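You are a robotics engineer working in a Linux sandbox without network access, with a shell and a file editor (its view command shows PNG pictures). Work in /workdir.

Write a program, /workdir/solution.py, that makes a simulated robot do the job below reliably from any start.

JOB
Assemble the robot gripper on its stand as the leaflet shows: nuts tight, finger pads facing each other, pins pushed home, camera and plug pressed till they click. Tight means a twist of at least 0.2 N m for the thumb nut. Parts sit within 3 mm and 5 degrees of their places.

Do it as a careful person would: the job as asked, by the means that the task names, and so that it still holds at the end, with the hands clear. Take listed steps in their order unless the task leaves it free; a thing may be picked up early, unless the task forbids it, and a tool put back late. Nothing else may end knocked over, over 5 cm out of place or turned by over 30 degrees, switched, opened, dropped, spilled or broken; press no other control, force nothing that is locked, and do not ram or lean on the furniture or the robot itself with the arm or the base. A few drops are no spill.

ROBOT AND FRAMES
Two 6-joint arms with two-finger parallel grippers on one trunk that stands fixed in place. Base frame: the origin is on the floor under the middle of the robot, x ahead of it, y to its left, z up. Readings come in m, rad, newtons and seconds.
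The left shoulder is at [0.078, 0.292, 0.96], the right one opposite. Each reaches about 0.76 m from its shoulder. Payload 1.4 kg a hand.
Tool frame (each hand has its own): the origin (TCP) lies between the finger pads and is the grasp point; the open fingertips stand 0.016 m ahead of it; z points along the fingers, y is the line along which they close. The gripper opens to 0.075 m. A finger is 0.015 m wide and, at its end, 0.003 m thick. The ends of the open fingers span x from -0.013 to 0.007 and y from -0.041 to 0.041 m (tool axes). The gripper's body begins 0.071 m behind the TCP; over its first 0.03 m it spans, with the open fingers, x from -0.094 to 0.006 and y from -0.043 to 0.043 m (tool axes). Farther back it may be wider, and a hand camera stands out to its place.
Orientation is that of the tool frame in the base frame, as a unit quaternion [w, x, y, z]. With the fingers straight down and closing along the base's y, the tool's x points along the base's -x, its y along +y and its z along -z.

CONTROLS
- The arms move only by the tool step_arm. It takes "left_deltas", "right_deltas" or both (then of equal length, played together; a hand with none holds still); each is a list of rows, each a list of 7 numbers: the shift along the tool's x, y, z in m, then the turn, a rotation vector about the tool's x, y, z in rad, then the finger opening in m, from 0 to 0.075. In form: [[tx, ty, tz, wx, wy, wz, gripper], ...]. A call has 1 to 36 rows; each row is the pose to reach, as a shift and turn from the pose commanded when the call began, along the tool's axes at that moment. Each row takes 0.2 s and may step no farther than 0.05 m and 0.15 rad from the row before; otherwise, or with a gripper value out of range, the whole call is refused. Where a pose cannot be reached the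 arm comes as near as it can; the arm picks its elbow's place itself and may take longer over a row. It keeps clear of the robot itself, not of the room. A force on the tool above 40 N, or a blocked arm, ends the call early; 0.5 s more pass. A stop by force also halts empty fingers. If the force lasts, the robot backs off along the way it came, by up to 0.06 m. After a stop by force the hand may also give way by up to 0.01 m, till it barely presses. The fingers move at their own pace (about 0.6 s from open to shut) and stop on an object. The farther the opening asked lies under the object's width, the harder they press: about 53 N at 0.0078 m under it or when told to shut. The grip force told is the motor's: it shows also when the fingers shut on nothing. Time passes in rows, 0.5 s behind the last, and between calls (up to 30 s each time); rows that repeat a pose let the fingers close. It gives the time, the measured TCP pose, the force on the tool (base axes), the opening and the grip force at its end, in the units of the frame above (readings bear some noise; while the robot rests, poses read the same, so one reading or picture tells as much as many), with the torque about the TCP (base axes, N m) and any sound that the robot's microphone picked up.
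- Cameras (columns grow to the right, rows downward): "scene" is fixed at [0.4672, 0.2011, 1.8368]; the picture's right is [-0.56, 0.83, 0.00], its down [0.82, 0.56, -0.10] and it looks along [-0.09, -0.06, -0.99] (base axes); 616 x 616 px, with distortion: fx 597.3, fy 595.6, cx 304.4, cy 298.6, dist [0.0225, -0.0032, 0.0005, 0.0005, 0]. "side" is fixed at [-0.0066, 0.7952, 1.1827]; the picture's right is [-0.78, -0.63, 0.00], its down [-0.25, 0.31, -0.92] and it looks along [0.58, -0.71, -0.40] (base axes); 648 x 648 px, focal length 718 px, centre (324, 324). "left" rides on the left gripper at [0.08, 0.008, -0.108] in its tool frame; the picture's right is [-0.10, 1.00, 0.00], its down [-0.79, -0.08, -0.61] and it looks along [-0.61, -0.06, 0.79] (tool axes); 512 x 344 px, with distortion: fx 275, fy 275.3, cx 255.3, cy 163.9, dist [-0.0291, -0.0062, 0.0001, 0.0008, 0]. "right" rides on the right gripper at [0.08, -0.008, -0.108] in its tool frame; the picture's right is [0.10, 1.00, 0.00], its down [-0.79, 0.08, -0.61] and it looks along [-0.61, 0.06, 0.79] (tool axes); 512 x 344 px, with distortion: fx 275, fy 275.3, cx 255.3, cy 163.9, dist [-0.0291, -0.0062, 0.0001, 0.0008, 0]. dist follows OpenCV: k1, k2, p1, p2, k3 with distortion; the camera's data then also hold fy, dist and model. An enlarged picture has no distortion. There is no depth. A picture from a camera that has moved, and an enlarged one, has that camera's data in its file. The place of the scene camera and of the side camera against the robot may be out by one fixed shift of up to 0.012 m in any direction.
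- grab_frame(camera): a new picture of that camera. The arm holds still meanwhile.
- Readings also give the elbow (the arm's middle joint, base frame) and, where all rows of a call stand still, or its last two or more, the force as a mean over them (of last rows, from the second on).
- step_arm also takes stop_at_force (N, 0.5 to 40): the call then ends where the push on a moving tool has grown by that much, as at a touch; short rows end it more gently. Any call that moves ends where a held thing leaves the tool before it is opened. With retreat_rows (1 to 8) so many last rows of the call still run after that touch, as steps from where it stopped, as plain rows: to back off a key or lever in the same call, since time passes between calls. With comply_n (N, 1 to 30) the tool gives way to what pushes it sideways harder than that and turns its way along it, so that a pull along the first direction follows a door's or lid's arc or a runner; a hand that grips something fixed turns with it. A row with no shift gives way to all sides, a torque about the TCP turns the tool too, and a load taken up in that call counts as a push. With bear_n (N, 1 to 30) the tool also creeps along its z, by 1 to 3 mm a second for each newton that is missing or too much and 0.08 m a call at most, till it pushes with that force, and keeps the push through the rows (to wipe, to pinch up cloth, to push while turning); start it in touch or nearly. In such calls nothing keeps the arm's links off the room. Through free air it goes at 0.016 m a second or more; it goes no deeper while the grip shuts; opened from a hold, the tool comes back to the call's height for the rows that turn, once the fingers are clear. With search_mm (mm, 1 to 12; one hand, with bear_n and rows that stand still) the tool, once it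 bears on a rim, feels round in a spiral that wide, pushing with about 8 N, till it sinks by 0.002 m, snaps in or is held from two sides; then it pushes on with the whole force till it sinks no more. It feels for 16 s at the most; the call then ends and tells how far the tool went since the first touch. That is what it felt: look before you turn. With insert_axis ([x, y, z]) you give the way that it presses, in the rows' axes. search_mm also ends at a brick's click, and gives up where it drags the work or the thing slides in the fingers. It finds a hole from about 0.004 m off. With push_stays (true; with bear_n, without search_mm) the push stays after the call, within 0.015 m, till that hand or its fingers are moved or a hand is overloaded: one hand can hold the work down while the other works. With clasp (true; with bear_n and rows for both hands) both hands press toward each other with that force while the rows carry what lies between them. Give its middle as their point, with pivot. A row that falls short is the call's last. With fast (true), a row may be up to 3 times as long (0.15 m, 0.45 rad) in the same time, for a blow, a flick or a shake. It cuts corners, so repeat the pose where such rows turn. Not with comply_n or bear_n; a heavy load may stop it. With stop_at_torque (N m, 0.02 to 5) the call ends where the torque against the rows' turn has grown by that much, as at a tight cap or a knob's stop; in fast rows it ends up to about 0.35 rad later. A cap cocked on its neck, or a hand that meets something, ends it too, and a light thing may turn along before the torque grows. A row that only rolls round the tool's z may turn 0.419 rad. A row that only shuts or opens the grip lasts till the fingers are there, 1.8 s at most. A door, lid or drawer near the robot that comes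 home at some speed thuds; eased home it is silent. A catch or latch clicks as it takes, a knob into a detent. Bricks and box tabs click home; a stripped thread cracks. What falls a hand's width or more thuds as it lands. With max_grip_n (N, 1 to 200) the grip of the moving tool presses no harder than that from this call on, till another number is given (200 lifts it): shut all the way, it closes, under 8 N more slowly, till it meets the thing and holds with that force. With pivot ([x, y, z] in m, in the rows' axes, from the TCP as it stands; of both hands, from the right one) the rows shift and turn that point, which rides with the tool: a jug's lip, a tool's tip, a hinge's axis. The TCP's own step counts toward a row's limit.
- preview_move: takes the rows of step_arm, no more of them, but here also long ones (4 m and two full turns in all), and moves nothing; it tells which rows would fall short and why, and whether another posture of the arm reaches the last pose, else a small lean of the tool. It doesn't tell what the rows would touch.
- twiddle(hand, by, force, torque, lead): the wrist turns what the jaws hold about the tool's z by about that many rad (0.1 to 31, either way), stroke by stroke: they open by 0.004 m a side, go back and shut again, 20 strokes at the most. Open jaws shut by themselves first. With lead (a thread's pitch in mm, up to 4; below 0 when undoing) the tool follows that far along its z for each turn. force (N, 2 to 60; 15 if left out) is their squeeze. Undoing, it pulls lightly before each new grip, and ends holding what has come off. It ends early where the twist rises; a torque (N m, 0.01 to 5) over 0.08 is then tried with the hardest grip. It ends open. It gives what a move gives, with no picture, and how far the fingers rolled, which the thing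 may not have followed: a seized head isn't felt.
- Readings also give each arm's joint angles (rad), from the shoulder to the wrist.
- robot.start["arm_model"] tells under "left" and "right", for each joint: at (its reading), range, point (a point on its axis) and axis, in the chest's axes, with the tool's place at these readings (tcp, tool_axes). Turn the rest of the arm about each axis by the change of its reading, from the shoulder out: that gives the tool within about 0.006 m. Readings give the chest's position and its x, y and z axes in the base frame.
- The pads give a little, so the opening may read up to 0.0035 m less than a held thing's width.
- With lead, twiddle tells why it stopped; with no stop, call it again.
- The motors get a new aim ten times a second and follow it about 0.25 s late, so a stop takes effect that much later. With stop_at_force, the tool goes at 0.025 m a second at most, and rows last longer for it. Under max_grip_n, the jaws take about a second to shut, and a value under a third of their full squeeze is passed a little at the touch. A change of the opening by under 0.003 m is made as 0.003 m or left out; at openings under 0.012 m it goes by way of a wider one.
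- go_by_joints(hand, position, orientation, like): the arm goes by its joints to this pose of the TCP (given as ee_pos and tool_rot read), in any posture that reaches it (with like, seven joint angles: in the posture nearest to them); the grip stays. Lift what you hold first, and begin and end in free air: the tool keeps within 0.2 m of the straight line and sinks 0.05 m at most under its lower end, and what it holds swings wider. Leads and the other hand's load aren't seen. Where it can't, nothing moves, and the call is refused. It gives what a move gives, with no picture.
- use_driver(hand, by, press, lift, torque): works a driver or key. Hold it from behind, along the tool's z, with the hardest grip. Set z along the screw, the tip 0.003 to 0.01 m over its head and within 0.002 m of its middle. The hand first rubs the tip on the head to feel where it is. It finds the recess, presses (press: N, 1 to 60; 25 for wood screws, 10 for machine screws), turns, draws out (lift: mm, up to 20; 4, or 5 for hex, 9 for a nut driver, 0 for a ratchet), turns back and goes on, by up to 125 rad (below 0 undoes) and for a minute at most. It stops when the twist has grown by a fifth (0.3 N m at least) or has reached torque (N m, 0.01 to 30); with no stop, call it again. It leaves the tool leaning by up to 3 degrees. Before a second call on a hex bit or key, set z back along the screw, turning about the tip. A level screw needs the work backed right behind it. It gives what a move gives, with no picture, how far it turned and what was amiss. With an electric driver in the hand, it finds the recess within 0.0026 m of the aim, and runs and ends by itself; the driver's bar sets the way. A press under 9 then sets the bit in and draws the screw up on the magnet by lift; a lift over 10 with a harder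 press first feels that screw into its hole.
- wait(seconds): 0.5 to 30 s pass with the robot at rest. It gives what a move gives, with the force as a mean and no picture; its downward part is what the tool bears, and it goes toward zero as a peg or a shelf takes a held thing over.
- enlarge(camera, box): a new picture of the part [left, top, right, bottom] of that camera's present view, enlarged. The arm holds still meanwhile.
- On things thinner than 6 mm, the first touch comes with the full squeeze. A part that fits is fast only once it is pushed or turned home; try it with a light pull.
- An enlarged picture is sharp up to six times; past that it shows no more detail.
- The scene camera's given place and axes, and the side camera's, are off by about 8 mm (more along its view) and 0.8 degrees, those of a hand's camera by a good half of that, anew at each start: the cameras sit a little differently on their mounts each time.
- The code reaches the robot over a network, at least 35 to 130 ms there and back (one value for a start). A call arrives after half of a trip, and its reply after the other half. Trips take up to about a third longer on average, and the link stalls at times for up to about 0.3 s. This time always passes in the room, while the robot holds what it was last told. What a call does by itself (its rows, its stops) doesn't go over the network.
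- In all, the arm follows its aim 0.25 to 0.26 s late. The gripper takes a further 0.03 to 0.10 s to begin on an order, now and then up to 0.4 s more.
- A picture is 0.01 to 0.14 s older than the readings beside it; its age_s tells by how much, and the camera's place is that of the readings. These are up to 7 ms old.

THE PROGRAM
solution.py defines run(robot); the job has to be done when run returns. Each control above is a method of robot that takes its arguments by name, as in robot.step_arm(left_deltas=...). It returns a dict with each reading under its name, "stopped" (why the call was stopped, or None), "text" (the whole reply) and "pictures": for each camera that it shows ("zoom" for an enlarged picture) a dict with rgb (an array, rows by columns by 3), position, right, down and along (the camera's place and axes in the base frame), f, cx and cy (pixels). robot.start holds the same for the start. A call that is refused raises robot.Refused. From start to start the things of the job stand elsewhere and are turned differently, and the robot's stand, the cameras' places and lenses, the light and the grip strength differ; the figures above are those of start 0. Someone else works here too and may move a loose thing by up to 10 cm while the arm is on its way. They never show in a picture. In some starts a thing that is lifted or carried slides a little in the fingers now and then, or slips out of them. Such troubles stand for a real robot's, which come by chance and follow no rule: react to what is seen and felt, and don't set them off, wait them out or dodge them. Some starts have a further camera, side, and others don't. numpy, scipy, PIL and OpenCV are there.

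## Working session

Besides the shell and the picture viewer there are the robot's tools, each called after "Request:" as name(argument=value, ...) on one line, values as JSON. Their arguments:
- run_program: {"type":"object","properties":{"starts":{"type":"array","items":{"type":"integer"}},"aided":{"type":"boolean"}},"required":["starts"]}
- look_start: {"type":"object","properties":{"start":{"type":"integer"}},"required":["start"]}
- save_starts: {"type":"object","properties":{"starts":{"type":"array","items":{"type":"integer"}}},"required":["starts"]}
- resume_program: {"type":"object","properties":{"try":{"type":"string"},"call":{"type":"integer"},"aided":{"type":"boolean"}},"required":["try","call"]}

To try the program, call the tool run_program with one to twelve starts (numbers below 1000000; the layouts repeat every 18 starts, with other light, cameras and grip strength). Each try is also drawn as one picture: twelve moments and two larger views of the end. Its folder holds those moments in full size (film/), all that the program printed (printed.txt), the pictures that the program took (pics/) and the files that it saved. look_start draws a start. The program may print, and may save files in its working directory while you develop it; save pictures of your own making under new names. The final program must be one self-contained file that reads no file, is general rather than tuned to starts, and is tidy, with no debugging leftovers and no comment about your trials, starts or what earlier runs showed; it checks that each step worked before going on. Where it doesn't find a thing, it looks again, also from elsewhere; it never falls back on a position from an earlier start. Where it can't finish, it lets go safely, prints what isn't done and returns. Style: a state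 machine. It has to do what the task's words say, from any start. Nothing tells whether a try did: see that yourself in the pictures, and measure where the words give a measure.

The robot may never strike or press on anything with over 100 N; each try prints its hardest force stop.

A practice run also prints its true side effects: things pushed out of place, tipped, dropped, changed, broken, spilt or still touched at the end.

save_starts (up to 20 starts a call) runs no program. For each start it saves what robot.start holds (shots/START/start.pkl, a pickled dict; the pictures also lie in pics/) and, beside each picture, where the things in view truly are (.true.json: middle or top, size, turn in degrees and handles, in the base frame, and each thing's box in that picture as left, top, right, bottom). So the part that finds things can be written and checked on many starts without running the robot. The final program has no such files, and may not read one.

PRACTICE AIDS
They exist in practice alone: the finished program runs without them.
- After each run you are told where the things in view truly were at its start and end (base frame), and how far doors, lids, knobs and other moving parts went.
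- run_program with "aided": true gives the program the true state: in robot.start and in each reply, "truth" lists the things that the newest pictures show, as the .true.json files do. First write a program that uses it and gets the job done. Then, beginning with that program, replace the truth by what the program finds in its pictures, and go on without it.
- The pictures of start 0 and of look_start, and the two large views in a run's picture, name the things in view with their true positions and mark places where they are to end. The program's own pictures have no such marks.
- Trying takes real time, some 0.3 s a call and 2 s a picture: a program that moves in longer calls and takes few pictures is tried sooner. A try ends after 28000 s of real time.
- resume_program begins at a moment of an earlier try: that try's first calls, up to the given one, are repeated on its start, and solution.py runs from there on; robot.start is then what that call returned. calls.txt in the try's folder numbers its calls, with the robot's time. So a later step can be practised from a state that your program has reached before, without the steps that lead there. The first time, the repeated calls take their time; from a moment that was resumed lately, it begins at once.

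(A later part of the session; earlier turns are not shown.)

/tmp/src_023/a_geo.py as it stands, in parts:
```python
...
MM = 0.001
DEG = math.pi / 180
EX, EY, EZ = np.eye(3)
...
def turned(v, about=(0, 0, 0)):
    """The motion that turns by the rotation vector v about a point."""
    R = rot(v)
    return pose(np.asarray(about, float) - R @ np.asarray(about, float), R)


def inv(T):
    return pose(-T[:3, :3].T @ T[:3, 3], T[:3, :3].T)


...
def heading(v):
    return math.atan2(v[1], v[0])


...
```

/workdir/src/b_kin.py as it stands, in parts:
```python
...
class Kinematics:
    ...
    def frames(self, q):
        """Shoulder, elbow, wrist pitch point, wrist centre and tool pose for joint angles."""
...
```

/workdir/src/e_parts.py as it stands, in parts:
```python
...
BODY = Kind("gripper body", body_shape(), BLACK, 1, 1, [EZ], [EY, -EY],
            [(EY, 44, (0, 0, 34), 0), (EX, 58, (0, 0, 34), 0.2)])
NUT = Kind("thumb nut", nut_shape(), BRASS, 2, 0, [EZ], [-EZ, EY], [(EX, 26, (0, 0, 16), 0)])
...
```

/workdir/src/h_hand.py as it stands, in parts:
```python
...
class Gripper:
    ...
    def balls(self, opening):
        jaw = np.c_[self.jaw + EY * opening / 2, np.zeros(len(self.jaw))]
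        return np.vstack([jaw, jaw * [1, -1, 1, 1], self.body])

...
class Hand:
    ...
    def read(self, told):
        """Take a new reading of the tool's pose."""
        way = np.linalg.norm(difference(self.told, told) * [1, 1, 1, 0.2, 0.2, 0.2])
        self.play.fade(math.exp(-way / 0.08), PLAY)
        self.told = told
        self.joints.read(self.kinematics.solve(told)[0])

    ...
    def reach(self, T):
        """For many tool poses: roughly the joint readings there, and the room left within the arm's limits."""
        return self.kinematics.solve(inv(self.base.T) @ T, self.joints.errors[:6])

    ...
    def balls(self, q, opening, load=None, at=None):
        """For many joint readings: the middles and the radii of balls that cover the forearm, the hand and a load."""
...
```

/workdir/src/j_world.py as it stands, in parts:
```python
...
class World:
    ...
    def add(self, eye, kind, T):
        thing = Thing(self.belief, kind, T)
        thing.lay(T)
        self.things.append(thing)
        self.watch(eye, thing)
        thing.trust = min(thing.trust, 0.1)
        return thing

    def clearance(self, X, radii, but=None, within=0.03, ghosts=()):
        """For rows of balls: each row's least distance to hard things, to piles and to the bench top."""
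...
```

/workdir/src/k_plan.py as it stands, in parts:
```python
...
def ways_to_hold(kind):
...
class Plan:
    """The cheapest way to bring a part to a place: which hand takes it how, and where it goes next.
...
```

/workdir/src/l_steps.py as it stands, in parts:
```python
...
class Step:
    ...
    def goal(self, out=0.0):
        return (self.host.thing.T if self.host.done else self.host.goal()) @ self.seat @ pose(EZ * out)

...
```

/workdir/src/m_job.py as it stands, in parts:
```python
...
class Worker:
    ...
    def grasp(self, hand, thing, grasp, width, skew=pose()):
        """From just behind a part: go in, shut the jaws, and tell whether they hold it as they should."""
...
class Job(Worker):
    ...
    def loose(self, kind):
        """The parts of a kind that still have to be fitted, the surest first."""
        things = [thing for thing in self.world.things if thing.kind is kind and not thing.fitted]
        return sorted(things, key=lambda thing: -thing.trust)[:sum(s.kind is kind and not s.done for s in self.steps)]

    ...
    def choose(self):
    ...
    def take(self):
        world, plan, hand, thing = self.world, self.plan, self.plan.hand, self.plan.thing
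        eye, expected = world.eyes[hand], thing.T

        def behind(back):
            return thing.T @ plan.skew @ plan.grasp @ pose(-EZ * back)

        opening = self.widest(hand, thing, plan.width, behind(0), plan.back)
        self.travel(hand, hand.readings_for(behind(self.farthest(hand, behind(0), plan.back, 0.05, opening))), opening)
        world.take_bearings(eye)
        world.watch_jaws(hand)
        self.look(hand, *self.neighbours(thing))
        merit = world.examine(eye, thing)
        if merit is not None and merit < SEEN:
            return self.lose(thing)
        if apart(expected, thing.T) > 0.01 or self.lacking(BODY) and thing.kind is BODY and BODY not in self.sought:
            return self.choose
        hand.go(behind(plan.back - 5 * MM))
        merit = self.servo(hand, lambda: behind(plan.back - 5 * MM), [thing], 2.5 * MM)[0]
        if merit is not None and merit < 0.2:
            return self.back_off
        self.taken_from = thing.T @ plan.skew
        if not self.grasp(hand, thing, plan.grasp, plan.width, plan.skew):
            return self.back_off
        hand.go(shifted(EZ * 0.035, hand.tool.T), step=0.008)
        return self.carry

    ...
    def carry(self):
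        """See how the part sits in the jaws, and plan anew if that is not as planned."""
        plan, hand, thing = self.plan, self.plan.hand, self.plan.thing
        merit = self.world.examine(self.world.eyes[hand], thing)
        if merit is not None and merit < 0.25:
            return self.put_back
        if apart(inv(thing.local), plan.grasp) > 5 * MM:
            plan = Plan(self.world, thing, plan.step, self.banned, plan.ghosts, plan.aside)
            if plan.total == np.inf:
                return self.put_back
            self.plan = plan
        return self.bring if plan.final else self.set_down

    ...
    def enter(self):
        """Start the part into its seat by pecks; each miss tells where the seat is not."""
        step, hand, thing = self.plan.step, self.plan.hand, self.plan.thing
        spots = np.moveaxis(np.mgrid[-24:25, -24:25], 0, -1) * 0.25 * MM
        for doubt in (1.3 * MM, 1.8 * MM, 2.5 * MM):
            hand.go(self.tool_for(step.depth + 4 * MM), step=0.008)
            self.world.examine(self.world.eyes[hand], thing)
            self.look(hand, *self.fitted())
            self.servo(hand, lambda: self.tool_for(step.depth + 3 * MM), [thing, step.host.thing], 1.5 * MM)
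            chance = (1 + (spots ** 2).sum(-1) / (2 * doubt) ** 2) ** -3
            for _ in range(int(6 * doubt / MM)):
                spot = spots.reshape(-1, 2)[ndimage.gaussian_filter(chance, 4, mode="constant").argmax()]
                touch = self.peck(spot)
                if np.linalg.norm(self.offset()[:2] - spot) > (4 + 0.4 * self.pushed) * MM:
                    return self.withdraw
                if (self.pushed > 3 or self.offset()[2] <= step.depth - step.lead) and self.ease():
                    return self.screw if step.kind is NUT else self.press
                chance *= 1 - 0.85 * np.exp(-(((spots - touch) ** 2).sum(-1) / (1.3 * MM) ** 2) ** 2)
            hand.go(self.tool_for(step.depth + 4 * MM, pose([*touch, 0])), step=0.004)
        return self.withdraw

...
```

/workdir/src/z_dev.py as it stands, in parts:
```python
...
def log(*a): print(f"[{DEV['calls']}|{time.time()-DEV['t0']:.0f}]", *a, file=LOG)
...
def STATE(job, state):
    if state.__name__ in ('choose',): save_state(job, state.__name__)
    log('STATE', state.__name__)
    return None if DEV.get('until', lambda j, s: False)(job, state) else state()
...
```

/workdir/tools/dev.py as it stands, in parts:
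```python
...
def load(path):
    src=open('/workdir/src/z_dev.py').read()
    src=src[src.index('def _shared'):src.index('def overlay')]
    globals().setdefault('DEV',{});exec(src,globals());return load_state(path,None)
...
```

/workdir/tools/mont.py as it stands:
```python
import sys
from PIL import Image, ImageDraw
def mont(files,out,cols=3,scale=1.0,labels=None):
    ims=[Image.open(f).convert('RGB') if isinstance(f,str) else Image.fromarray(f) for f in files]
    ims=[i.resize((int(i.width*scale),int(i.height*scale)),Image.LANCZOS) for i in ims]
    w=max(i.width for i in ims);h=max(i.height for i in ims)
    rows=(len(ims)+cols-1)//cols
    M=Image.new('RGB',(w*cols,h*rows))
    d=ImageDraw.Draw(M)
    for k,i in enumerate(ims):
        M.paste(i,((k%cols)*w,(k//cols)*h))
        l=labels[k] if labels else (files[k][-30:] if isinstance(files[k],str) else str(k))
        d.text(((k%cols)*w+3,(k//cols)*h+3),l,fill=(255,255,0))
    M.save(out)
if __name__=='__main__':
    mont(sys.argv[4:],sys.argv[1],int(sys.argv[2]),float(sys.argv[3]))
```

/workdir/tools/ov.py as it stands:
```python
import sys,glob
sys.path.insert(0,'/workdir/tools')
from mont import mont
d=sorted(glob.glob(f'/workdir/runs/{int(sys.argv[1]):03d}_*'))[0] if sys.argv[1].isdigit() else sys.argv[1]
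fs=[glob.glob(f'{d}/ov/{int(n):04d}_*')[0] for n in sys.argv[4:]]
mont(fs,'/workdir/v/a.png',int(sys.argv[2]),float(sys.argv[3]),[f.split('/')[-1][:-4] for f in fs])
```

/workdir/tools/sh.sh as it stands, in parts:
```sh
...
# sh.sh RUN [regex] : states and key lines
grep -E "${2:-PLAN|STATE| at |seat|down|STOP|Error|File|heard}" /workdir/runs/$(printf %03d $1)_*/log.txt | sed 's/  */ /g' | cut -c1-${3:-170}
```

```bash
cd /workdir; cat > tools/br.sh <<'E'
#!/bin/bash
# br.sh RUN[_startN] [from] [to] : brief story
d=$(ls -d /workdir/runs/$(printf %03d ${1%%_*})_start$([[ $1 == *_* ]] && echo ${1##*_} || echo '*') | head -1)
cat $d/log.txt | awk -F'[][|]' -v t=${2:-0} -v e=${3:-99999} '!/^\[/ || ($3>=t && $3<=e)' | grep -E "PLAN|STATE| at |seat|down|STOP|Error|File|heard|MISHAP" | sed -E 's/  */ /g; s/^\[[0-9]*\|([0-9]*)\] STATE (choose|take|enter|check)/\1 \2/; s/^\[[0-9]*\|[0-9]*\] //; s/STATE //; s/\[ /[/g; s/ \]/]/g; s/^at //; s/(\.[0-9][0-9])[0-9]+/\1/g; s/^mv .* (STOP|o [0-9.]* [0-9.]*) /mv /' | cut -c1-150 | awk '/ choose$/ {print ""} {printf "%s; ", $0}'; echo
E
cat > tools/st.py <<'E'
import sys,re,glob
# st.py RUN[_start] : one compact line per plan
for a in sys.argv[1:]:
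  r,_,s=a.partition('_')
  for d in sorted(glob.glob(f'/workdir/runs/{int(r):03d}_start{s or "*"}'),key=lambda d:int(d.split('start')[1])):
    out=[];cnt={}
    def flush():
        for k,v in cnt.items(): out.append(f'{k}{v}')
        cnt.clear()
    for l in open(d+'/log.txt'):
        m=re.match(r'\[(\d+)\|(\d+)\] (.*)',l)
        if not m:
            if 'Error' in l: out.append(l.strip()[:100])
            continue
        t,b=m[2],m[3].split()
        if not b: continue
        if b[0]=='PLAN':
            flush()
            out.append(f'| {t} {b[2][:4]} {b[3][0]}{float(b[4]):.0f}{"" if b[5]=="True" else "~"}' if b[1]!='regrip' else f'REGRIP')
        elif b[0]=='STATE' and b[1] in('find','back_off','put_back','withdraw','recover','finish','survey'): flush();out.append(b[1].upper()+(t if b[1] in('find','finish') else ''))
        elif b[:2]==['at','peck']: cnt['p']=cnt.get('p',0)+1
        elif b[:2]==['at','stroke']: cnt['s']=cnt.get('s',0)+1
        elif b[0]=='seat': flush();z=float(re.findall(r'-?\d+\.\d*',m[3])[2]);out[-1:]=[f'z{z}'] if out[-1][0]=='z' else [out[-1],f'z{z}']
        elif b[0]=='MISHAP': flush();out.append('!'+' '.join(b[1:])[:60])
        elif 'heard:' in b: flush();out.append('"'+b[b.index('heard:')+1])
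    flush();print(d.split('/')[-1],' '.join(out),'\n')
E
python3 tools/st.py 34
```

```text
034_start1 SURVEY | 151 nut l12~ | 209 came l14~ PUT_BACK FIND244 | 288 plat l2 p1 z1.1 | 327 brac r2 p1 z0.2 | 368 body l0 p1 z1.6 REGRIP z1.0 | 442 nut r3 p1 s25 z0.2 | 691 nut l4 p2 s25 z0.9 | 914 fing l0 p1 z0.3 | 954 fing l7 p1 z-0.1 | 1001 pin r3 p1 z1.0 | 1052 pin r3 p1 z1.2 | 1105 came l10~ | 1136 came l6~ | 1166 came r2 BACK_OFF | 1182 came l2 p1 "snap z-0.3 | 1250 plug r6 p3 "snap z-0.9 FINISH1355 

034_start2 SURVEY | 146 came l27~ | 193 plat r2 p1 z2.0 REGRIP z1.9 REGRIP z2.3 REGRIP z2.2 REGRIP z1.5 | 295 brac r2 p1 z0.5 | 332 body r0 p1 z0.2 | 392 nut r3 p1 s26 z0.7 | 649 nut l3 p1 s19 !something holds the hand back RECOVER FIND868 FINISH968 

034_start3 SURVEY | 130 plat r3 p1 z0.3 | 174 brac r2 p1 z0.3 | 211 body r1 p1 z0.8 | 260 nut r3 p1 s25 z0.1 | 507 nut r9~ BACK_OFF FIND519 | 537 nut r8~ | 572 nut l4 p1 s34 z1.0 | 928 fing r1 p2 z-0.3 | 977 fing l10~ | 1015 fing r1 p2 z-0.1 | 1070 pin r3 p1 z1.2 | 1121 pin r3 p1 z2.8 REGRIP z0.5 | 1214 came l6~ | 1248 came l2 p1 "snap z-0.1 | 1323 plug l4 p1 "snap z-0.2 FINISH1414 

034_start4 SURVEY FIND125 | 268 came l27~ | 316 plug r14~ | 356 plat l2 p1 z1.8 REGRIP z1.5 | 407 brac l2 p1 z0.7 | 438 body l0 p1 z0.4 | 488 nut r3 BACK_OFF FIND507 | 540 nut l3 p1 s8 !something holds the hand back RECOVER FIND658 | 926 nut r3 p1 s21 !something holds the hand back RECOVER z1.5 REGRIP s5 z0.5 FIND1220 FIND1426 FINISH1619 
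```

```bash
cd /workdir; grep -n -B22 -A12 "MISHAP" runs/034_start2/log.txt | sed 's/  */ /g' | cut -c1-175
```

```text
893-[585|794] at back [-0.6 -0.8 0.2 -0.1 0.3 46.1]
894-[586|801] mv l 14 [-4.3 8. 7.1 46. -1.6 79.3 0. ] {'stop_at_torque': 0.3} F [-7.2, 4.5, -0.1] M [0.0, 0.29, 0.05] o 25.1 56.1 
895-[586|801] at stroke 91 False [ 0.6 -0. -0. 0. -0.5 -44.7]
896-[587|805] mv l 14 [ -9. -6.2 1.2 -46. 1.2 -79.1 37. ] F [0.7, -0.2, 0.6] M [0.01, -0.04, -0.02] o 37.0 0.1 
897-[587|805] at back [-0.5 0.8 0.3 0.1 0. 45.7]
898-[588|811] mv l 14 [-2.8 7.7 6.2 46. -1. 78.9 0. ] {'stop_at_torque': 0.3} F [-7.9, 4.6, -0.6] M [-0.22, 0.09, 0.06] o 24.9 56.3 
899-[588|811] at stroke 91 False [ 2.1 -0.3 -0.1 0.1 -0.7 -45. ]
900-[589|816] mv l 14 [ -9.1 -6. 1.4 -46. 1. -79.1 37. ] F [-3.3, 4.4, 0.1] M [-0.04, 0.05, -0.07] o 37.0 0.0 
901-[590|818] mv l 1 [-7.6 1.6 1. 0. -1.4 -0.5 37. ] F [-3.1, 4.8, 1.2] M [-0.11, -0.03, -0.03] o 36.7 0.0 
902-[590|818] at back [-0.6 0.1 -1.2 0. 0.3 45.8]
903-[591|826] mv l 14 [-0.8 6.1 6.1 46.2 -0.7 79.4 0. ] {'stop_at_torque': 0.3} F [8.2, -4.7, 1.5] M [0.18, 0.54, 0.06] o 24.9 56.2 
904-[591|826] at stroke 91 False [ 3. -0.2 -0.2 0.3 -0.8 -44.8]
905-[592|832] mv l 14 [-10.1 -6.1 0.7 -45.9 0.9 -79.2 37. ] F [1.7, -0.8, 2.0] M [-0.08, 0.04, -0.09] o 36.7 0.1 
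906-[593|835] mv l 1 [ 4.5 -0.9 1.3 0.3 1. 0.1 37. ] F [-2.0, 3.3, 2.0] M [-0.07, 0.01, -0.05] o 36.7 0.1 
907-[593|835] at back [ 1.1 2.2 2.2 0.4 -0.5 46. ]
908-[594|844] mv l 14 [-2.6 9.9 6.6 45.7 -0.6 79. 0. ] {'stop_at_torque': 0.3} F [-3.4, 2.4, 0.1] M [0.05, 0.26, 0.06] o 24.9 55.9 
909-[594|844] at stroke 91 False [ 3.7 -0.6 2.4 0.1 -1.2 -44.9]
910-[595|850] mv l 14 [ -9.3 -5.8 1.5 -45.9 1. -79.1 37. ] F [-9.8, 7.2, 3.7] M [-0.28, -0.35, -0.19] o 36.7 0.0 
911-[596|853] mv l 2 [-15. 11.9 8.9 -1.6 -3.1 -2.1 37. ] F [-16.4, 7.9, 6.5] M [-0.37, -0.53, -0.28] o 36.7 0.0 
912-[597|855] mv l 2 [ 2.1 9.7 4. -1.7 0.2 -0.5 37. ] F [-17.8, 8.4, 7.8] M [-0.29, -0.59, -0.3] o 37.0 0.0 
913-[598|858] mv l 2 [-0.2 8.3 3.4 -1.5 -0.1 -0.5 37. ] F [-15.0, 4.7, 8.6] M [-0.32, -0.62, -0.44] o 37.0 0.6 
914-[599|861] mv l 2 [-2.1 3.8 2.7 -0.4 -0.1 -0.5 37. ] F [-9.9, -0.8, 10.5] M [-0.38, -0.52, -0.52] o 37.0 0.2 
915:[599|861] MISHAP something holds the hand back
916-[599|861] STATE recover
917-[600|863] mv l 3 [ 24.6 -21.1 -20.9 3.6 6. 3.4 0. ] F [-3.49, 1.68, 4.94] M [-0.05, -0.09, -0.03] o 0.0 43.2 
918-[601|864] mv l 5 [-10.8 -2.5 -55.9 0.1 -0.3 -0.1 0. ] F [2.3, -1.5, -1.0] M [-0.07, -0.03, -0.05] o 0.0 43.2 
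919-[601|864] STATE choose
920-[602|865] fit#289 scene tray4 sup 0.70 like 1.00 shown 718 sur 0 z5.7 d [-0. -0. -0.1 0. -0. 0. ] sd 0.3 0.1
921-[603|866] fit#290 scene camera5 sup 0.77 like 0.91 shown 260 sur 0 z5.9 d [ 0. -0. -0. -0. -0. 0.] sd 0.5 0.3
922-[604|866] fit#291 scene pin6 sup 0.89 like 0.96 shown 145 sur 0 z5.9 d [-0. 0. 0. 0. 0. -0.1] sd 0.4 0.5
923-[604|866] fit#292 scene pin7 sup 0.83 like 1.00 shown 140 sur 0 z5.9 d [ 0. -0. -0. -0. -0. -0.1] sd 0.4 0.5
924-[605|867] fit#293 scene holder9 sup 0.70 like 0.62 shown 187 sur 0 z5.9 d [ 0. 0. -0.1 -0.1 -0.1 0. ] sd 0.4 0.4
925-[606|868] fit#294 scene plug11 sup 0.68 like 0.87 shown 117 sur 0 z5.9 d [-0. -0. 0. -0.1 0. -0. ] sd 0.5 0.7
926-[607|868] fit#295 scene finger12 sup 0.58 like 1.00 shown 81 sur 0 z5.9 d [ 0. 0. 0. 0. 0. -0.] sd 0.3 0.3
927-[607|868] fit#296 scene finger13 sup 0.53 like 0.75 shown 229 sur 0 z5.9 d [ 0. -0. -0. -0. -0. -0.] sd 0.4 0.3
```

```bash
cd /workdir; grep -n -B12 -A5 "MISHAP" runs/034_start4/log.txt | sed 's/  */ /g' | cut -c1-175
```

```text
815-[628|635] at back [-0.2 -0.1 0.8 0.3 0.1 46. ]
816-[629|639] mv l 14 [ 1.5 5.8 -0. 47.4 2.1 78.2 0. ] {'stop_at_torque': 0.3} F [-0.5, 1.0, -0.1] M [0.03, -0.3, 0.06] o 24.8 57.6 
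817-[629|639] at stroke 92 False [ -0.9 0.2 0.3 -0.1 0.1 -46.2]
818-[630|643] mv l 14 [ -5. 1.7 3.1 -47. -2.2 -78.3 37. ] F [2.4, 1.1, 0.3] M [-0.03, 0.07, -0.06] o 36.9 0.0 
819-[630|643] at back [-0.6 0.1 -0.4 -0.3 -0. 45.7]
820-[631|646] mv l 14 [ 1.4 5.4 -0.6 46.7 2.4 78.5 0. ] {'stop_at_torque': 0.3} F [-7.8, 1.8, 0.8] M [-0.15, -0.36, 0.02] o 25.0 58.1 
821-[631|646] at stroke 92 False [ -0.2 -0.4 -1.5 -0.4 0.1 -46.1]
822-[632|650] mv l 14 [ -5.4 1.6 2.7 -47.1 -2.4 -78.5 37. ] F [-1.4, 2.0, 6.3] M [-0.33, -0.26, -0.19] o 37.1 0.0 
823-[633|651] mv l 1 [-4.4 9.6 13.7 -1.8 -1.3 -1.1 37. ] F [-17.3, 5.5, 14.0] M [-0.66, -0.8, -0.34] o 37.1 0.0 
824-[634|651] mv l 1 [ 2.9 3.5 4. -1. 0.5 -0.2 37. ] F [-13.2, 4.3, 14.8] M [-0.61, -0.79, -0.35] o 37.1 0.4 
825-[635|652] mv l 1 [ 7.7 3.8 3.8 -1.1 1. -0.2 37. ] F [-14.6, 3.4, 16.5] M [-0.67, -0.73, -0.41] o 37.1 0.2 
826-[636|654] mv l 1 [ 4.1 3.3 3. -0.8 0.6 -0.1 37. ] F [-11.2, 2.3, 17.2] M [-0.75, -0.8, -0.44] o 37.1 0.4 
827:[636|654] MISHAP something holds the hand back
828-[636|654] STATE recover
829-[637|655] mv l 3 [ 7. -11.8 -18.8 3.1 3.1 1. 0. ] F [-6.79, 2.21, 6.46] M [-0.07, -0.12, -0.02] o 0.0 43.2 
830-[638|655] mv l 5 [ 2.4 -0.5 -55.1 -0.6 1.3 0.2 0. ] F [-1.6, -0.2, -1.0] M [-0.06, -0.07, -0.02] o 0.0 44.0 
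831-[638|656] STATE choose
832-[639|656] fit#410 scene tray3 sup 0.68 like 1.00 shown 519 sur 1 z5.1 d [ 0. -0. -0.1 -0. -0. 0. ] sd 0.2 0.1
--
1221-[1076|1108] at back [ 0.3 0.3 1.1 0.3 -0.2 45.7]
1222-[1077|1115] mv r 14 [-5.6 6.1 3.1 45.5 2.1 79.3 0. ] {'stop_at_torque': 0.3} F [-5.3, -4.8, -0.4] M [0.16, -0.17, 0.08] o 24.5 58.4 
1223-[1077|1115] at stroke 92 False [ -0.1 -0.2 2.4 -0.4 0. -45.9]
1224-[1078|1119] mv r 14 [ -4.6 -6.1 4.4 -45.8 -2. -79.2 37. ] F [-7.1, -3.9, -0.7] M [0.0, -0.02, -0.07] o 37.4 0.0 
1225-[1078|1119] at back [ 0.6 -1. -1.2 -0.3 -0. 45.9]
1226-[1079|1126] mv r 14 [-7.1 5.1 1. 46. 1.6 79.2 0. ] {'stop_at_torque': 0.3} F [-3.0, -4.8, -0.6] M [0.05, -0.13, 0.05] o 24.5 58.4 
1227-[1079|1126] at stroke 92 False [ 0.1 -0. 0.9 -0.2 0.2 -45.8]
1228-[1080|1131] mv r 14 [ -4.6 -6.2 4.7 -45.8 -1.9 -79.3 37. ] F [-9.1, -4.9, -0.9] M [-0.01, -0.04, -0.06] o 37.4 0.1 
1229-[1081|1132] mv r 1 [-5.1 3.4 -0.7 0.3 0.4 -0.3 37. ] F [7.0, 4.6, 0.5] M [0.0, 0.05, 0.0] o 37.4 0.1 
1230-[1082|1132] mv r 1 [ 4.4 -0.8 2.1 -0.3 -0.1 0.1 37. ] F [-7.3, -3.3, 0.3] M [0.0, -0.05, -0.06] o 37.4 0.1 
1231-[1083|1133] mv r 1 [-4.3 0.4 -0.1 -0.1 -0.3 -0.3 37. ] F [-1.8, -2.1, 0.1] M [0.04, -0.04, 0.0] o 37.4 0.1 
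1232-[1084|1133] mv r 1 [ 6.2 0.9 0.5 -0.3 0.2 0.6 37. ] F [-7.4, -5.0, -0.2] M [0.01, -0.05, 0.03] o 37.4 0.0 
1233:[1084|1133] MISHAP something holds the hand back
1234-[1084|1133] STATE recover
1235-[1085|1136] mv r 3 [ 2. 3.7 4. -0.4 0.4 0.4 0. ] F [1.52, 0.64, 0.34] M [-0.11, 0.38, 0.08] o 24.7 58.2 
1236-[1085|1136] STATE release
1237-[1086|1138] mv r 3 [-1.7 -2.5 -0. 1. -0.4 -0.3 55.7] F [3.65, 2.62, -0.17] M [0.0, 0.01, 0.01] o 55.6 0.0 
1238-[1087|1139] mv r 5 [ -0.3 -1.5 -37.3 0.4 0. 0.2 55.7] F [-0.3, 0.6, -0.3] M [0.01, -0.02, -0.04] o 55.6 0.0 
```

```bash
cd /workdir; export OMP_NUM_THREADS=1; cat > /tmp/t3.py <<'E'
exec(open('/workdir/tools/dev.py').read())
def log(*a): pass
for run,a,b,ref in (('034_start2',583,602,587),('034_start4',622,639,630),('034_start4',1076,1087,1078)):
    job=load(sorted(glob.glob(f'/workdir/runs/{run}/ck_*end.pkl'))[0]);w=job.world
    K={h.name:h.kinematics for h in w.hands}
    fh=open(f'/workdir/runs/{run}/moves.pkl','rb');M=[]
    while 1:
        try: M.append(pickle.load(fh))
        except EOFError: break
    r=[m for m in M if m['call']==ref][0];k=K[r['hand']];T0=k.frames(r['q'])[-1]
    print(run,r['hand'],'q',r['q'],'tool z',T0[:3,2],'x',T0[:3,0],'tcp',T0[:3,3])
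    for m in M:
        if a<=m['call']<=b:
            T=k.frames(m['q'])[-1]
            print(m['call'],len(m['aims']),((T[:3,3]-T0[:3,3])*1e3).round(1),'aim-q',(m['aims'][-1]-m['q']).round(3),'sag',m['sag'].round(3),round(m['o']*1e3))
E
python3 /tmp/t3.py
```

```text
034_start2 left q [0.729 0.814 1.338 0.434 1.798 0.389] tool z [ 0.534 -0.174 -0.828] x [-0.799  0.218 -0.561] tcp [ 0.478 -0.045  0.832]
583 14 [-0.5 -0.  -0.4] aim-q [ 0.003  0.025 -0.037  0.003 -0.005  0.007] sag [ 0.     0.021 -0.039  0.005 -0.008  0.003] 37
584 14 [ 7.   1.1 -3.4] aim-q [-0.003  0.034 -0.061  0.031 -0.01  -0.022] sag [ 0.001  0.018 -0.034 -0.    -0.009  0.004] 25
585 14 [-1.5 -0.1  0.1] aim-q [ 0.002  0.023 -0.031 -0.008 -0.009  0.002] sag [ 0.001  0.018 -0.034 -0.    -0.009  0.004] 37
586 14 [ 7.4  2.3 -3.2] aim-q [-0.001  0.034 -0.055  0.018 -0.012 -0.027] sag [-0.     0.016 -0.028 -0.011 -0.012 -0.001] 25
587 14 [0. 0. 0.] aim-q [ 0.003  0.023 -0.031 -0.007 -0.009  0.007] sag [-0.     0.016 -0.028 -0.011 -0.012 -0.001] 37
588 14 [ 7.1  0.9 -3.5] aim-q [-0.001  0.031 -0.05   0.017 -0.007 -0.018] sag [ 0.001  0.016 -0.028 -0.01  -0.012  0.004] 25
589 14 [-4.8  1.3 -3.1] aim-q [ 0.002  0.023 -0.034 -0.022 -0.004  0.006] sag [ 0.001  0.016 -0.028 -0.01  -0.012  0.004] 37
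590 1 [ 0.3  1.  -1.8] aim-q [-0.001  0.018 -0.029 -0.032 -0.006  0.006] sag [-0.     0.016 -0.031 -0.025 -0.008  0.003] 37
591 14 [ 7.1  0.1 -3.7] aim-q [-0.003  0.034 -0.061  0.013 -0.004 -0.024] sag [ 0.001  0.014 -0.029 -0.026 -0.008  0.004] 25
592 14 [ 1.6 -1.2  2.6] aim-q [ 0.003  0.028 -0.036 -0.012 -0.01   0.008] sag [ 0.001  0.014 -0.029 -0.026 -0.008  0.004] 37
593 1 [ 1.2 -1.4  1.5] aim-q [ 0.003  0.031 -0.035 -0.005 -0.02   0.007] sag [ 0.001  0.021 -0.033 -0.015 -0.014  0.005] 37
594 14 [ 6.9 -0.5 -1.5] aim-q [-0.001  0.038 -0.049  0.011 -0.002 -0.02 ] sag [ 0.001  0.022 -0.032 -0.012 -0.015  0.005] 25
595 14 [-24.6   3.5  -4.1] aim-q [-0.011  0.041 -0.039 -0.102  0.023  0.016] sag [ 0.001  0.022 -0.032 -0.012 -0.015  0.005] 37
596 2 [-23.1   4.3  -4.6] aim-q [-0.032  0.049 -0.036 -0.16   0.054  0.022] sag [-0.014  0.034 -0.036 -0.06   0.019  0.013] 37
597 2 [-22.9   5.4  -4.9] aim-q [-0.041  0.053 -0.028 -0.163  0.072  0.024] sag [-0.024  0.039 -0.034 -0.06   0.039  0.017] 37
598 2 [-22.9   5.8  -5. ] aim-q [-0.048  0.06  -0.031 -0.158  0.095  0.026] sag [-0.033  0.044 -0.032 -0.06   0.058  0.02 ] 37
599 2 [-22.9   5.7  -4.6] aim-q [-0.055  0.061 -0.024 -0.174  0.101  0.023] sag [-0.042  0.05  -0.033 -0.06   0.06   0.022] 37
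600 3 [-20.2   9.5  -3.9] aim-q [-0.008  0.042 -0.03  -0.069  0.02   0.016] sag [-0.014  0.034 -0.036 -0.06   0.019  0.013] 0
601 5 [-22.6   7.5  40.4] aim-q [ 0.     0.008 -0.024  0.016  0.001 -0.001] sag [-0.014  0.034 -0.036 -0.06   0.019  0.013] 0
034_start4 left q [0.297 0.554 1.823 0.285 1.586 0.078] tool z [ 0.446 -0.12  -0.887] x [-0.868  0.183 -0.461] tcp [0.484 0.17  0.816]
622 14 [-1.8  0.1  1.3] aim-q [ 0.005 -0.004 -0.004 -0.01  -0.002  0.006] sag [ 0.004  0.002 -0.007  0.002 -0.002  0.002] 37
623 14 [0.6 4.  5.8] aim-q [-0.     0.01  -0.01  -0.003 -0.012  0.   ] sag [ 0.003  0.003 -0.007 -0.007 -0.006  0.003] 25
624 14 [-0.  -0.   0.3] aim-q [ 0.006 -0.004 -0.007 -0.004 -0.003  0.005] sag [ 0.003  0.003 -0.007 -0.007 -0.006  0.003] 37
625 14 [-0.2  2.5  4.7] aim-q [-0.001 -0.    -0.    -0.011 -0.009  0.002] sag [ 0.004  0.003 -0.01  -0.001 -0.007  0.002] 25
626 14 [0.  0.1 0.6] aim-q [ 0.007 -0.007 -0.001 -0.012 -0.005  0.006] sag [ 0.004  0.003 -0.01  -0.001 -0.007  0.002] 37
627 14 [-0.1  1.8  5.3] aim-q [ 0.001 -0.     0.002 -0.015 -0.004 -0.001] sag [ 0.005 -0.    -0.004 -0.009 -0.008  0.003] 25
628 14 [-0.3 -0.5  1.3] aim-q [ 0.005 -0.004 -0.005 -0.01  -0.011  0.004] sag [ 0.005 -0.    -0.004 -0.009 -0.008  0.003] 37
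629 14 [0.3 2.7 5.8] aim-q [-0.     0.006 -0.001 -0.014 -0.014  0.007] sag [ 0.003  0.003 -0.008 -0.007 -0.015  0.002] 25
630 14 [0. 0. 0.] aim-q [ 0.008 -0.007  0.    -0.015 -0.005  0.008] sag [ 0.003  0.003 -0.008 -0.007 -0.015  0.002] 37
631 14 [-0.3  1.6  3.8] aim-q [-0.    -0.002  0.004 -0.019 -0.009  0.006] sag [ 0.006  0.    -0.003 -0.012 -0.009  0.005] 25
632 14 [-19.7  -0.9   3.8] aim-q [ 0.004  0.02  -0.006 -0.1    0.022  0.015] sag [ 0.006  0.    -0.003 -0.012 -0.009  0.005] 37
633 1 [-18.1   1.1   2.8] aim-q [-0.004  0.057 -0.018 -0.143  0.047  0.02 ] sag [ 0.002  0.027 -0.009 -0.06   0.018  0.012] 37
634 1 [-18.5   1.3   3. ] aim-q [-0.005  0.065 -0.01  -0.16   0.064  0.023] sag [-0.     0.04  -0.012 -0.06   0.033  0.015] 37
635 1 [-18.8   1.7   2.4] aim-q [-0.008  0.075 -0.002 -0.159  0.072  0.022] sag [-0.002  0.051 -0.009 -0.06   0.049  0.018] 37
636 1 [-20.1   2.9  -1.1] aim-q [-0.012  0.075  0.003 -0.163  0.077  0.019] sag [-0.005  0.06  -0.006 -0.06   0.06   0.019] 37
637 3 [-25.8   7.1  -3.2] aim-q [ 0.     0.03  -0.003 -0.094  0.008  0.011] sag [ 0.002  0.027 -0.009 -0.06   0.018  0.012] 0
638 5 [-31.2   7.6  37.5] aim-q [ 0.003 -0.007  0.003  0.003  0.005  0.002] sag [ 0.002  0.027 -0.009 -0.06   0.018  0.012] 0
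034_start4 right q [ 0.619  1.16   0.665  1.078  1.064 -1.215] tool z [-0.113  0.515 -0.85 ] x [ 0.287 -0.802 -0.524] tcp [0.487 0.059 0.825]
1076 14 [1.  0.3 2.7] aim-q [-0.004  0.005 -0.002 -0.001 -0.007  0.001] sag [-0.001 -0.013  0.017 -0.015  0.002  0.007] 36
1077 14 [-6.   3.2  4.9] aim-q [ 0.002  0.005  0.007 -0.014  0.006  0.004] sag [-0.002 -0.002  0.001 -0.004 -0.003  0.004] 24
1078 14 [0. 0. 0.] aim-q [-0.004  0.001  0.001 -0.007 -0.006  0.003] sag [-0.002 -0.002  0.001 -0.004 -0.003  0.004] 37
1079 14 [-5.9  3.   3.2] aim-q [ 0.002  0.004 -0.003 -0.004  0.007  0.009] sag [-0.002 -0.006  0.004 -0.01  -0.002  0.006] 24
1080 14 [4.  1.7 3.6] aim-q [-0.002 -0.016  0.042 -0.027 -0.002  0.007] sag [-0.002 -0.006  0.004 -0.01  -0.002  0.006] 37
1081 1 [-3.9  0.9 -2.9] aim-q [ 0.002 -0.026  0.027 -0.027  0.004  0.006] sag [ 0.001 -0.023  0.045 -0.03   0.002  0.01 ] 37
1082 1 [-1.1 -0.8 -4.6] aim-q [ 0.    -0.013  0.011 -0.012 -0.002  0.004] sag [ 0.    -0.021  0.036 -0.027  0.001  0.007] 37
1083 1 [0.8 4.8 6. ] aim-q [-0.    -0.007  0.028 -0.014 -0.006  0.001] sag [ 0.001 -0.021  0.027 -0.022  0.     0.007] 37
1084 1 [-2.7  0.1 -3.4] aim-q [-0.006 -0.012  0.018 -0.015 -0.006  0.001] sag [-0.    -0.018  0.029 -0.02  -0.001  0.005] 37
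1085 3 [-0.8  2.4 -2.3] aim-q [-0.002 -0.001  0.013  0.008 -0.     0.001] sag [ 0.001 -0.023  0.045 -0.03   0.002  0.01 ] 25
1086 3 [-2.3  0.7 -6.8] aim-q [-0.001 -0.016  0.026 -0.018 -0.002  0.004] sag [ 0.001 -0.023  0.045 -0.03   0.002  0.01 ] 56
1087 5 [  1.8 -18.2  20.9] aim-q [-0.003 -0.014  0.007 -0.005 -0.006  0.004] sag [ 0.001 -0.023  0.045 -0.03   0.002  0.01 ] 56
```

```bash
cd /workdir; export OMP_NUM_THREADS=1; cat > /tmp/t4.py <<'E'
exec(open('/workdir/tools/dev.py').read())
def log(*a): pass
for run in ('034_start1','034_start2','034_start3','034_start4'):
  cks=sorted(glob.glob(f'/workdir/runs/{run}/ck_*choose.pkl'),key=lambda f:int(f.split('ck_')[1].split('_')[0]))
  seen=set()
  for f in cks:
    job=load(f);w=job.world;p=job.plan
    if p and p.step.kind is NUT and p.final and p.thing.local is not None and (id(0),job.steps.index(p.step),p.hand.name) not in seen:
        seen.add((id(0),job.steps.index(p.step),p.hand.name))
        h=p.hand;turns=np.arange(-16,17,2)*0.1
        poses=np.array([p.step.goal()@turned(EZ*a)@p.grasp for a in turns]);q,room=h.reach(poses)
        ws=w.things;w.things=[t for t in ws if t.fitted and t.kind is not NUT]
        print(run,f.split('/')[-1],h.name,'x',round(p.step.seat[0,3]*1e3),'z',(inv(w.stand.T)@poses[8])[:3,2].round(2),'x',(inv(w.stand.T)@poses[8])[:3,0].round(2),'tcp',(p.grasp[:3,3]*1e3).round(1))
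        print('  room',(room*100).round().astype(int))
        for o in (33,37):
            c=w.clearance(*h.balls(q,o*MM,at=poses),p.thing);print('  ',o,(c[0]*1e3).round().astype(int))
E
python3 /tmp/t4.py
```

```text
034_start1 ck_558_choose.pkl right x 57 z [-0.43  0.25 -0.87] x [ 0.75 -0.43 -0.5 ] tcp [ 3.3 -1.9 24.6]
  room [ 63  64  65  67  69  71  73  76  78  79  81  75  57  38  16 -13 -30]
   33 [-9 -6 -3  0  1  1  2  4  7  9  9  9  9  8  4  2  1]
   37 [-8 -6 -3 -1 -1 -1  0  2  7  9  9  9  9  8  3  0 -1]
034_start1 ck_672_choose.pkl left x -57 z [ 0.66  0.38 -0.64] x [-0.56 -0.32 -0.77] tcp [-2.4 -1.4 19.6]
  room [-81 -61 -39   0  46  70  77  89  89  85  80  75  70  65  61  58  56]
   33 [ 5  5  5  5  5  5  5  5  5  5  5  5  3  0 -3 -7 -8]
   37 [ 4  5  5  5  5  5  5  5  5  5  5  4  2  0 -3 -8 -8]
034_start2 ck_507_choose.pkl right x 57 z [-0.43  0.25 -0.87] x [ 0.75 -0.43 -0.5 ] tcp [ 3.3 -1.9 24.6]
  room [ 80  81  83  85  88  90  93  95  97  98  89  72  49  27   5 -15 -34]
   33 [-9 -6 -3  0  1  1  2  4  8  8  8  8  8  8  5  2  1]
   37 [-8 -6 -3 -1 -1 -1  0  3  7  8  8  8  8  8  3  1 -1]
034_start2 ck_601_choose.pkl left x -57 z [ 0.43  0.25 -0.87] x [-0.75 -0.43 -0.5 ] tcp [-3.3 -1.9 24.6]
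  room [-52 -39 -25  22  47  64  63  61  59  57  55  53  52  50  48  47  39]
   33 [  1   2   4   8   8   8   8   8   7   4   2   1   1   0  -3  -6 -10]
   37 [-1  1  3  8  8  8  8  8  7  3  0 -1 -1 -1 -3 -6 -8]
034_start3 ck_371_choose.pkl right x 57 z [-0.43  0.25 -0.87] x [ 0.75 -0.43 -0.5 ] tcp [ 3.3 -1.9 24.6]
  room [ 74  78  80  81  83  85  88  89  90  81  68  49  26 -23 -37 -49 -59]
   33 [-10  -6  -3   0   1   1   2   4   7   8   8   8   8   8   4   2   1]
   37 [-8 -6 -3 -1 -1 -1  0  2  7  8  8  8  8  8  3  1 -1]
034_start3 ck_561_choose.pkl left x -57 z [ 0.66  0.38 -0.64] x [-0.56 -0.32 -0.77] tcp [-2.4 -1.4 19.6]
  room [-121  -98  -72  -43   16   64   79   85   81   77   73   68   64   60   57   54   53]
   33 [ 3  5  5  5  5  5  5  5  5  5  5  5  3  0 -3 -7 -7]
   37 [ 3  5  5  5  5  5  5  5  5  5  5  4  1 -1 -3 -8 -8]
034_start4 ck_540_choose.pkl right x 57 z [-0.    0.5  -0.87] x [ 0.   -0.87 -0.5 ] tcp [ 0.  -3.8 24.6]
  room [-87 -76 -63 -50 -35 -21  30  47  48  50  51  53  55  57  59  60  52]
   33 [  1  -1  -4  -6 -10 -10  -6  -3  -1   1   1   2   3   6   9   9   9]
   37 [ 3 -1 -3 -5 -8 -8 -6 -4 -1 -1 -1  0  2  6  9  9  9]
034_start4 ck_638_choose.pkl left x -57 z [ 0.43  0.25 -0.87] x [-0.75 -0.43 -0.5 ] tcp [-3.3 -1.9 24.6]
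  room [-40 -22  -2  19  41  58  75  91 104 102 100  97  95  93  91  89  87]
   33 [  1   2   4   8   8   8   8   8   7   4   2   1   1   0  -3  -6 -10]
   37 [-1  1  3  8  8  8  8  8  7  3  0 -1 -1 -1 -3 -6 -8]
```

```bash
cd /workdir; export OMP_NUM_THREADS=1; cat > /tmp/t5.py <<'E'
exec(open('/workdir/tools/dev.py').read())
def log(*a): pass
for run,ck in (('034_start2',0),('034_start4',0),('034_start3',0)):
  for f in sorted(glob.glob(f'/workdir/runs/{run}/ck_*choose.pkl'),key=lambda f:int(f.split('ck_')[1].split('_')[0])):
    job=load(f);w=job.world
    if job.steps[3].done: break
  for step in job.steps[4:6]:
    thing=job.loose(NUT)[0];p=Plan(w,thing,step)
    for hi,h in enumerate(w.hands):
      for lean in (0,10,20):
        G=[G for G,_,c in ways_to_hold(NUT) if abs(math.degrees(math.atan2(G[2,0],-G[2,2]))+lean)<1 and c<0.1][0]
        turns=np.arange(0,360,15)*DEG
        poses=np.array([step.goal()@turned(EZ*a)@G for a in turns]);q,room=h.reach(poses)
        c=np.minimum(w.clearance(*h.balls(q,37*MM,at=poses),thing)[0],0.03)
        print(run[-1],round(step.seat[0,3]*1e3),h.name[0],f'{lean:2d}',' '.join(f'{x*1e3:2.0f}' if r>0.1 and x>0 else ' x' if r>0.1 else ' .' for x,r in zip(c,room)))
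E
python3 /tmp/t5.py
```

```text
2 -57 l  0  .  .  x  .  .  .  .  .  .  .  .  .  .  .  .  .  .  6  .  .  .  .  .  .
2 -57 l 10  .  .  .  .  .  .  .  .  .  .  .  .  .  .  .  .  .  .  .  .  .  .  .  .
2 -57 l 20  .  .  .  .  .  4  4  4  x  x  x  x  x  x  x  .  .  .  .  .  .  .  .  .
2 -57 r  0  .  .  .  .  .  .  .  x  x  x  x  .  .  .  .  .  .  .  6  6  6  4  x  .
2 -57 r 10  .  .  .  .  .  .  .  x  x  x  x  x  x  x  x  x  5  5  5  5  5  x  .  .
2 -57 r 20  .  .  .  .  .  .  .  .  x  x  x  x  x  x  x  x  1  4  4  4  1  x  .  .
2 57 l  0  .  .  .  .  .  .  .  .  .  .  .  .  .  .  .  .  .  .  .  .  .  .  .  .
2 57 l 10  .  .  .  .  .  .  .  .  .  .  .  .  .  .  .  .  .  .  .  .  .  .  .  .
2 57 l 20  .  .  .  .  .  .  .  .  .  .  .  .  .  .  .  .  .  .  .  .  .  .  .  .
2 57 r  0  .  .  .  .  .  .  6  6  6  5  x  x  x  x  x  x  x  x  2  x  x  x  .  .
2 57 r 10  .  .  .  .  .  .  5  5  5  x  x  x  x  x  x  x  x  x  4  x  x  x  .  .
2 57 r 20  .  .  .  .  .  .  .  4  1  x  x  x  x  x  x  x  x  4  4  4  x  .  .  .
4 -57 l  0  .  .  .  x  x  x  2  x  x  x  x  x  x  x  x  4  6  6  6  .  .  .  .  .
4 -57 l 10  .  .  .  .  x  x  3  x  x  x  x  x  x  x  x  x  5  5  5  .  .  .  .  .
4 -57 l 20  .  .  .  .  x  4  4  4  x  x  x  x  x  x  x  x  1  4  4  .  .  .  .  .
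4 -57 r  0  .  .  .  .  .  .  .  .  .  .  .  .  .  .  .  .  .  .  .  .  .  .  .  .
4 -57 r 10  .  .  .  .  .  .  .  .  .  .  .  .  .  .  .  .  .  .  .  .  .  .  .  .
4 -57 r 20  .  .  .  .  .  .  .  .  .  .  .  .  .  .  .  .  .  .  .  .  .  .  .  .
4 57 l  0  .  .  .  4  6  6  .  .  .  .  .  .  .  .  .  x  x  x  .  .  .  .  .  .
4 57 l 10  .  .  .  x  5  5  5  5  5  x  x  x  x  x  x  x  x  x  .  .  .  .  .  .
4 57 l 20  .  .  .  .  1  4  4  4  1  x  x  x  x  x  x  x  x  .  .  .  .  .  .  .
4 57 r  0  .  .  .  .  .  .  .  .  .  .  .  .  .  .  .  .  .  .  .  .  .  .  .  .
4 57 r 10  .  .  .  .  .  .  .  .  .  .  .  .  .  .  .  .  .  .  .  .  .  .  .  .
4 57 r 20  .  .  .  .  .  .  .  .  .  .  .  .  x  x  x  x  x  4  4  .  .  .  .  .
3 -57 l  0  .  .  .  .  .  .  .  .  .  .  .  .  .  .  .  .  .  .  .  .  .  .  .  .
3 -57 l 10  .  .  .  .  .  .  .  .  .  .  .  .  .  .  .  .  .  .  .  .  .  .  .  .
3 -57 l 20  .  .  .  .  .  .  .  4  x  x  x  x  x  x  .  .  .  .  .  .  .  .  .  .
3 -57 r  0  .  .  .  .  .  .  .  .  .  .  .  .  .  .  .  .  .  .  .  .  .  .  .  .
3 -57 r 10  .  .  .  .  .  .  .  .  .  .  .  .  .  .  .  .  .  .  .  .  .  .  .  .
3 -57 r 20  .  .  .  .  .  .  .  .  .  .  .  .  .  .  .  .  .  .  .  .  .  .  .  .
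3 57 l  0  .  .  .  .  .  .  .  .  .  .  .  .  .  .  .  .  .  .  .  .  .  .  .  .
3 57 l 10  .  .  .  .  .  .  .  .  .  .  .  .  .  .  .  .  .  .  .  .  .  .  .  .
3 57 l 20  .  .  .  .  .  .  .  .  .  .  .  .  .  .  .  .  .  .  .  .  .  .  .  .
3 57 r  0  .  .  .  .  .  .  5  5  .  .  .  .  .  .  .  .  .  .  .  .  x  x  .  .
3 57 r 10  .  .  .  .  .  .  4  4  4  x  x  x  x  x  x  x  x  x  3  x  x  .  .  .
3 57 r 20  .  .  .  .  .  .  .  .  1  x  x  x  x  x  x  x  x  4  4  4  .  .  .  .
```

```bash
cd /workdir; export OMP_NUM_THREADS=1; sed -i 's/d=sorted(glob.glob(f.\/workdir\/runs\/{int(sys.argv\[1\]):03d}_\*.))\[0\] if sys.argv\[1\].isdigit() else sys.argv\[1\]/r,_,s=sys.argv[1].partition("_");d=sorted(glob.glob(f"\/workdir\/runs\/{int(r):03d}_start{s or chr(42)}"))[0]/' tools/ov.py; grep -E "fit#.*body|examine grip" runs/034_start3/log.txt | sed 's/  */ /g' | cut -c1-75 | head -24; cat > /tmp/t6.py <<'E'
exec(open('/workdir/tools/dev.py').read())
for run in ('034_start1','034_start2','034_start3','034_start4'):
  for f in sorted(glob.glob(f'/workdir/runs/{run}/ck_*choose.pkl'),key=lambda f:int(f.split('ck_')[1].split('_')[0]))[:5]:
    job=load(f)
    print(run[-1],f.split('/')[-1],[(round(heading(t.T[:3,0])/DEG),round(t.label,2)) for t in job.world.things if t.kind is BODY],end='; ')
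  print()
E
python3 /tmp/t6.py
```

```text
[14|20] fit#3 scene body2 sup 0.79 like 0.99 shown 742 sur 9 z3.8 d [ 0.4 -
[55|62] fit#17 left body2 sup 0.68 like 0.57 shown 792 sur 29 z3.5 d [-1.6 
[56|62] fit#18 left body2 sup 0.68 like 0.48 shown 792 sur 2 z3.0 d [-2.4 -
[86|81] fit#40 left body2 sup 0.72 like 0.72 shown 1044 sur 1 z3.2 d [0.3 0
[100|91] fit#51 right body2 sup 0.78 like 0.84 shown 786 sur 4 z3.2 d [ 0.2
[115|100] fit#65 right body2 sup 0.81 like 0.97 shown 816 sur 4 z4.1 d [-0.
[131|110] fit#82 scene body2 sup 0.64 like 0.98 shown 780 sur 2 z5.9 d [ 0.
[141|138] fit#95 right body2 sup 0.81 like 0.99 shown 670 sur 2 z1.7 d [ 0.
[187|171] fit#116 scene body2 sup 0.68 like 0.98 shown 780 sur 1 z5.9 d [ 0
[226|208] fit#136 scene body2 sup 0.68 like 0.98 shown 780 sur 0 z5.9 d [ 0
[235|217] examine gripper body 0.80 sur 1 0.80 [ 0.3 0. 0.1 -0. 0. -179.9]
[235|217] fit#145 right body2 sup 0.80 like 1.00 shown 477 sur 1 z2.4 d [ 0
[237|218] fit#146 right body2 sup 0.73 like 1.00 shown 381 sur 0 z1.9 d [ 0
[239|220] fit#147 right body2 sup 0.52 like 1.00 shown 309 sur 1 z1.2 d [ 0
[241|220] fit#148 right body2 sup 0.61 like 0.99 shown 255 sur 3 z1.2 d [ 0
[244|223] examine gripper body 0.63 sur 1 None
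[244|223] fit#149 right body2 sup 0.63 like 1.00 shown 250 sur 1 z1.0 d [-0
[246|228] examine gripper body 0.32 sur 3 0.68 [-2.1 -0.5 -3.9 -0.4 2.4 0.2
[246|228] fit#150 right body2 sup 0.68 like 1.00 shown 240 sur 0 z1.0 d [-0
[246|228] examine gripper body 0.68 sur 0 None
[246|228] fit#151 right body2 sup 0.68 like 1.00 shown 240 sur 0 z1.0 d [-0
[248|229] examine gripper body 0.66 sur 0 None
[248|229] fit#152 right body2 sup 0.66 like 0.99 shown 243 sur 0 z1.0 d [-0
[251|231] examine gripper body 0.65 sur 1 None
1 ck_151_choose.pkl [(-95, np.float64(1.74))]; 1 ck_197_choose.pkl [(-95, np.float64(1.74))]; 1 ck_245_choose.pkl [(-95, np.float64(1.74))]; 1 ck_282_choose.pkl [(-95, np.float64(2.26))]; 1 ck_326_choose.pkl [(-95, np.float64(2.75))]; 
2 ck_126_choose.pkl [(-85, np.float64(2.18))]; 2 ck_168_choose.pkl [(-85, np.float64(2.18))]; 2 ck_302_choose.pkl [(-85, np.float64(2.7))]; 2 ck_346_choose.pkl [(-85, np.float64(2.7))]; 2 ck_403_choose.pkl [(-90, np.float64(8.58))]; 
3 ck_129_choose.pkl [(-112, np.float64(0.85))]; 3 ck_186_choose.pkl [(-112, np.float64(0.85))]; 3 ck_225_choose.pkl [(-112, np.float64(0.85))]; 3 ck_267_choose.pkl [(-90, np.float64(0.85))]; 3 ck_371_choose.pkl [(-90, np.float64(0.85))]; 
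4 ck_135_choose.pkl [(-87, np.float64(1.77))]; 4 ck_288_choose.pkl [(-87, np.float64(4.2))]; 4 ck_327_choose.pkl [(-87, np.float64(4.2))]; 4 ck_368_choose.pkl [(-87, np.float64(4.2))]; 4 ck_431_choose.pkl [(-87, np.float64(4.56))]; 
```

```bash
cd /workdir; python3 tools/ov.py 34_3 4 0.62 17 40 51 65 82 95 145 146
```

```text
(no output)
```

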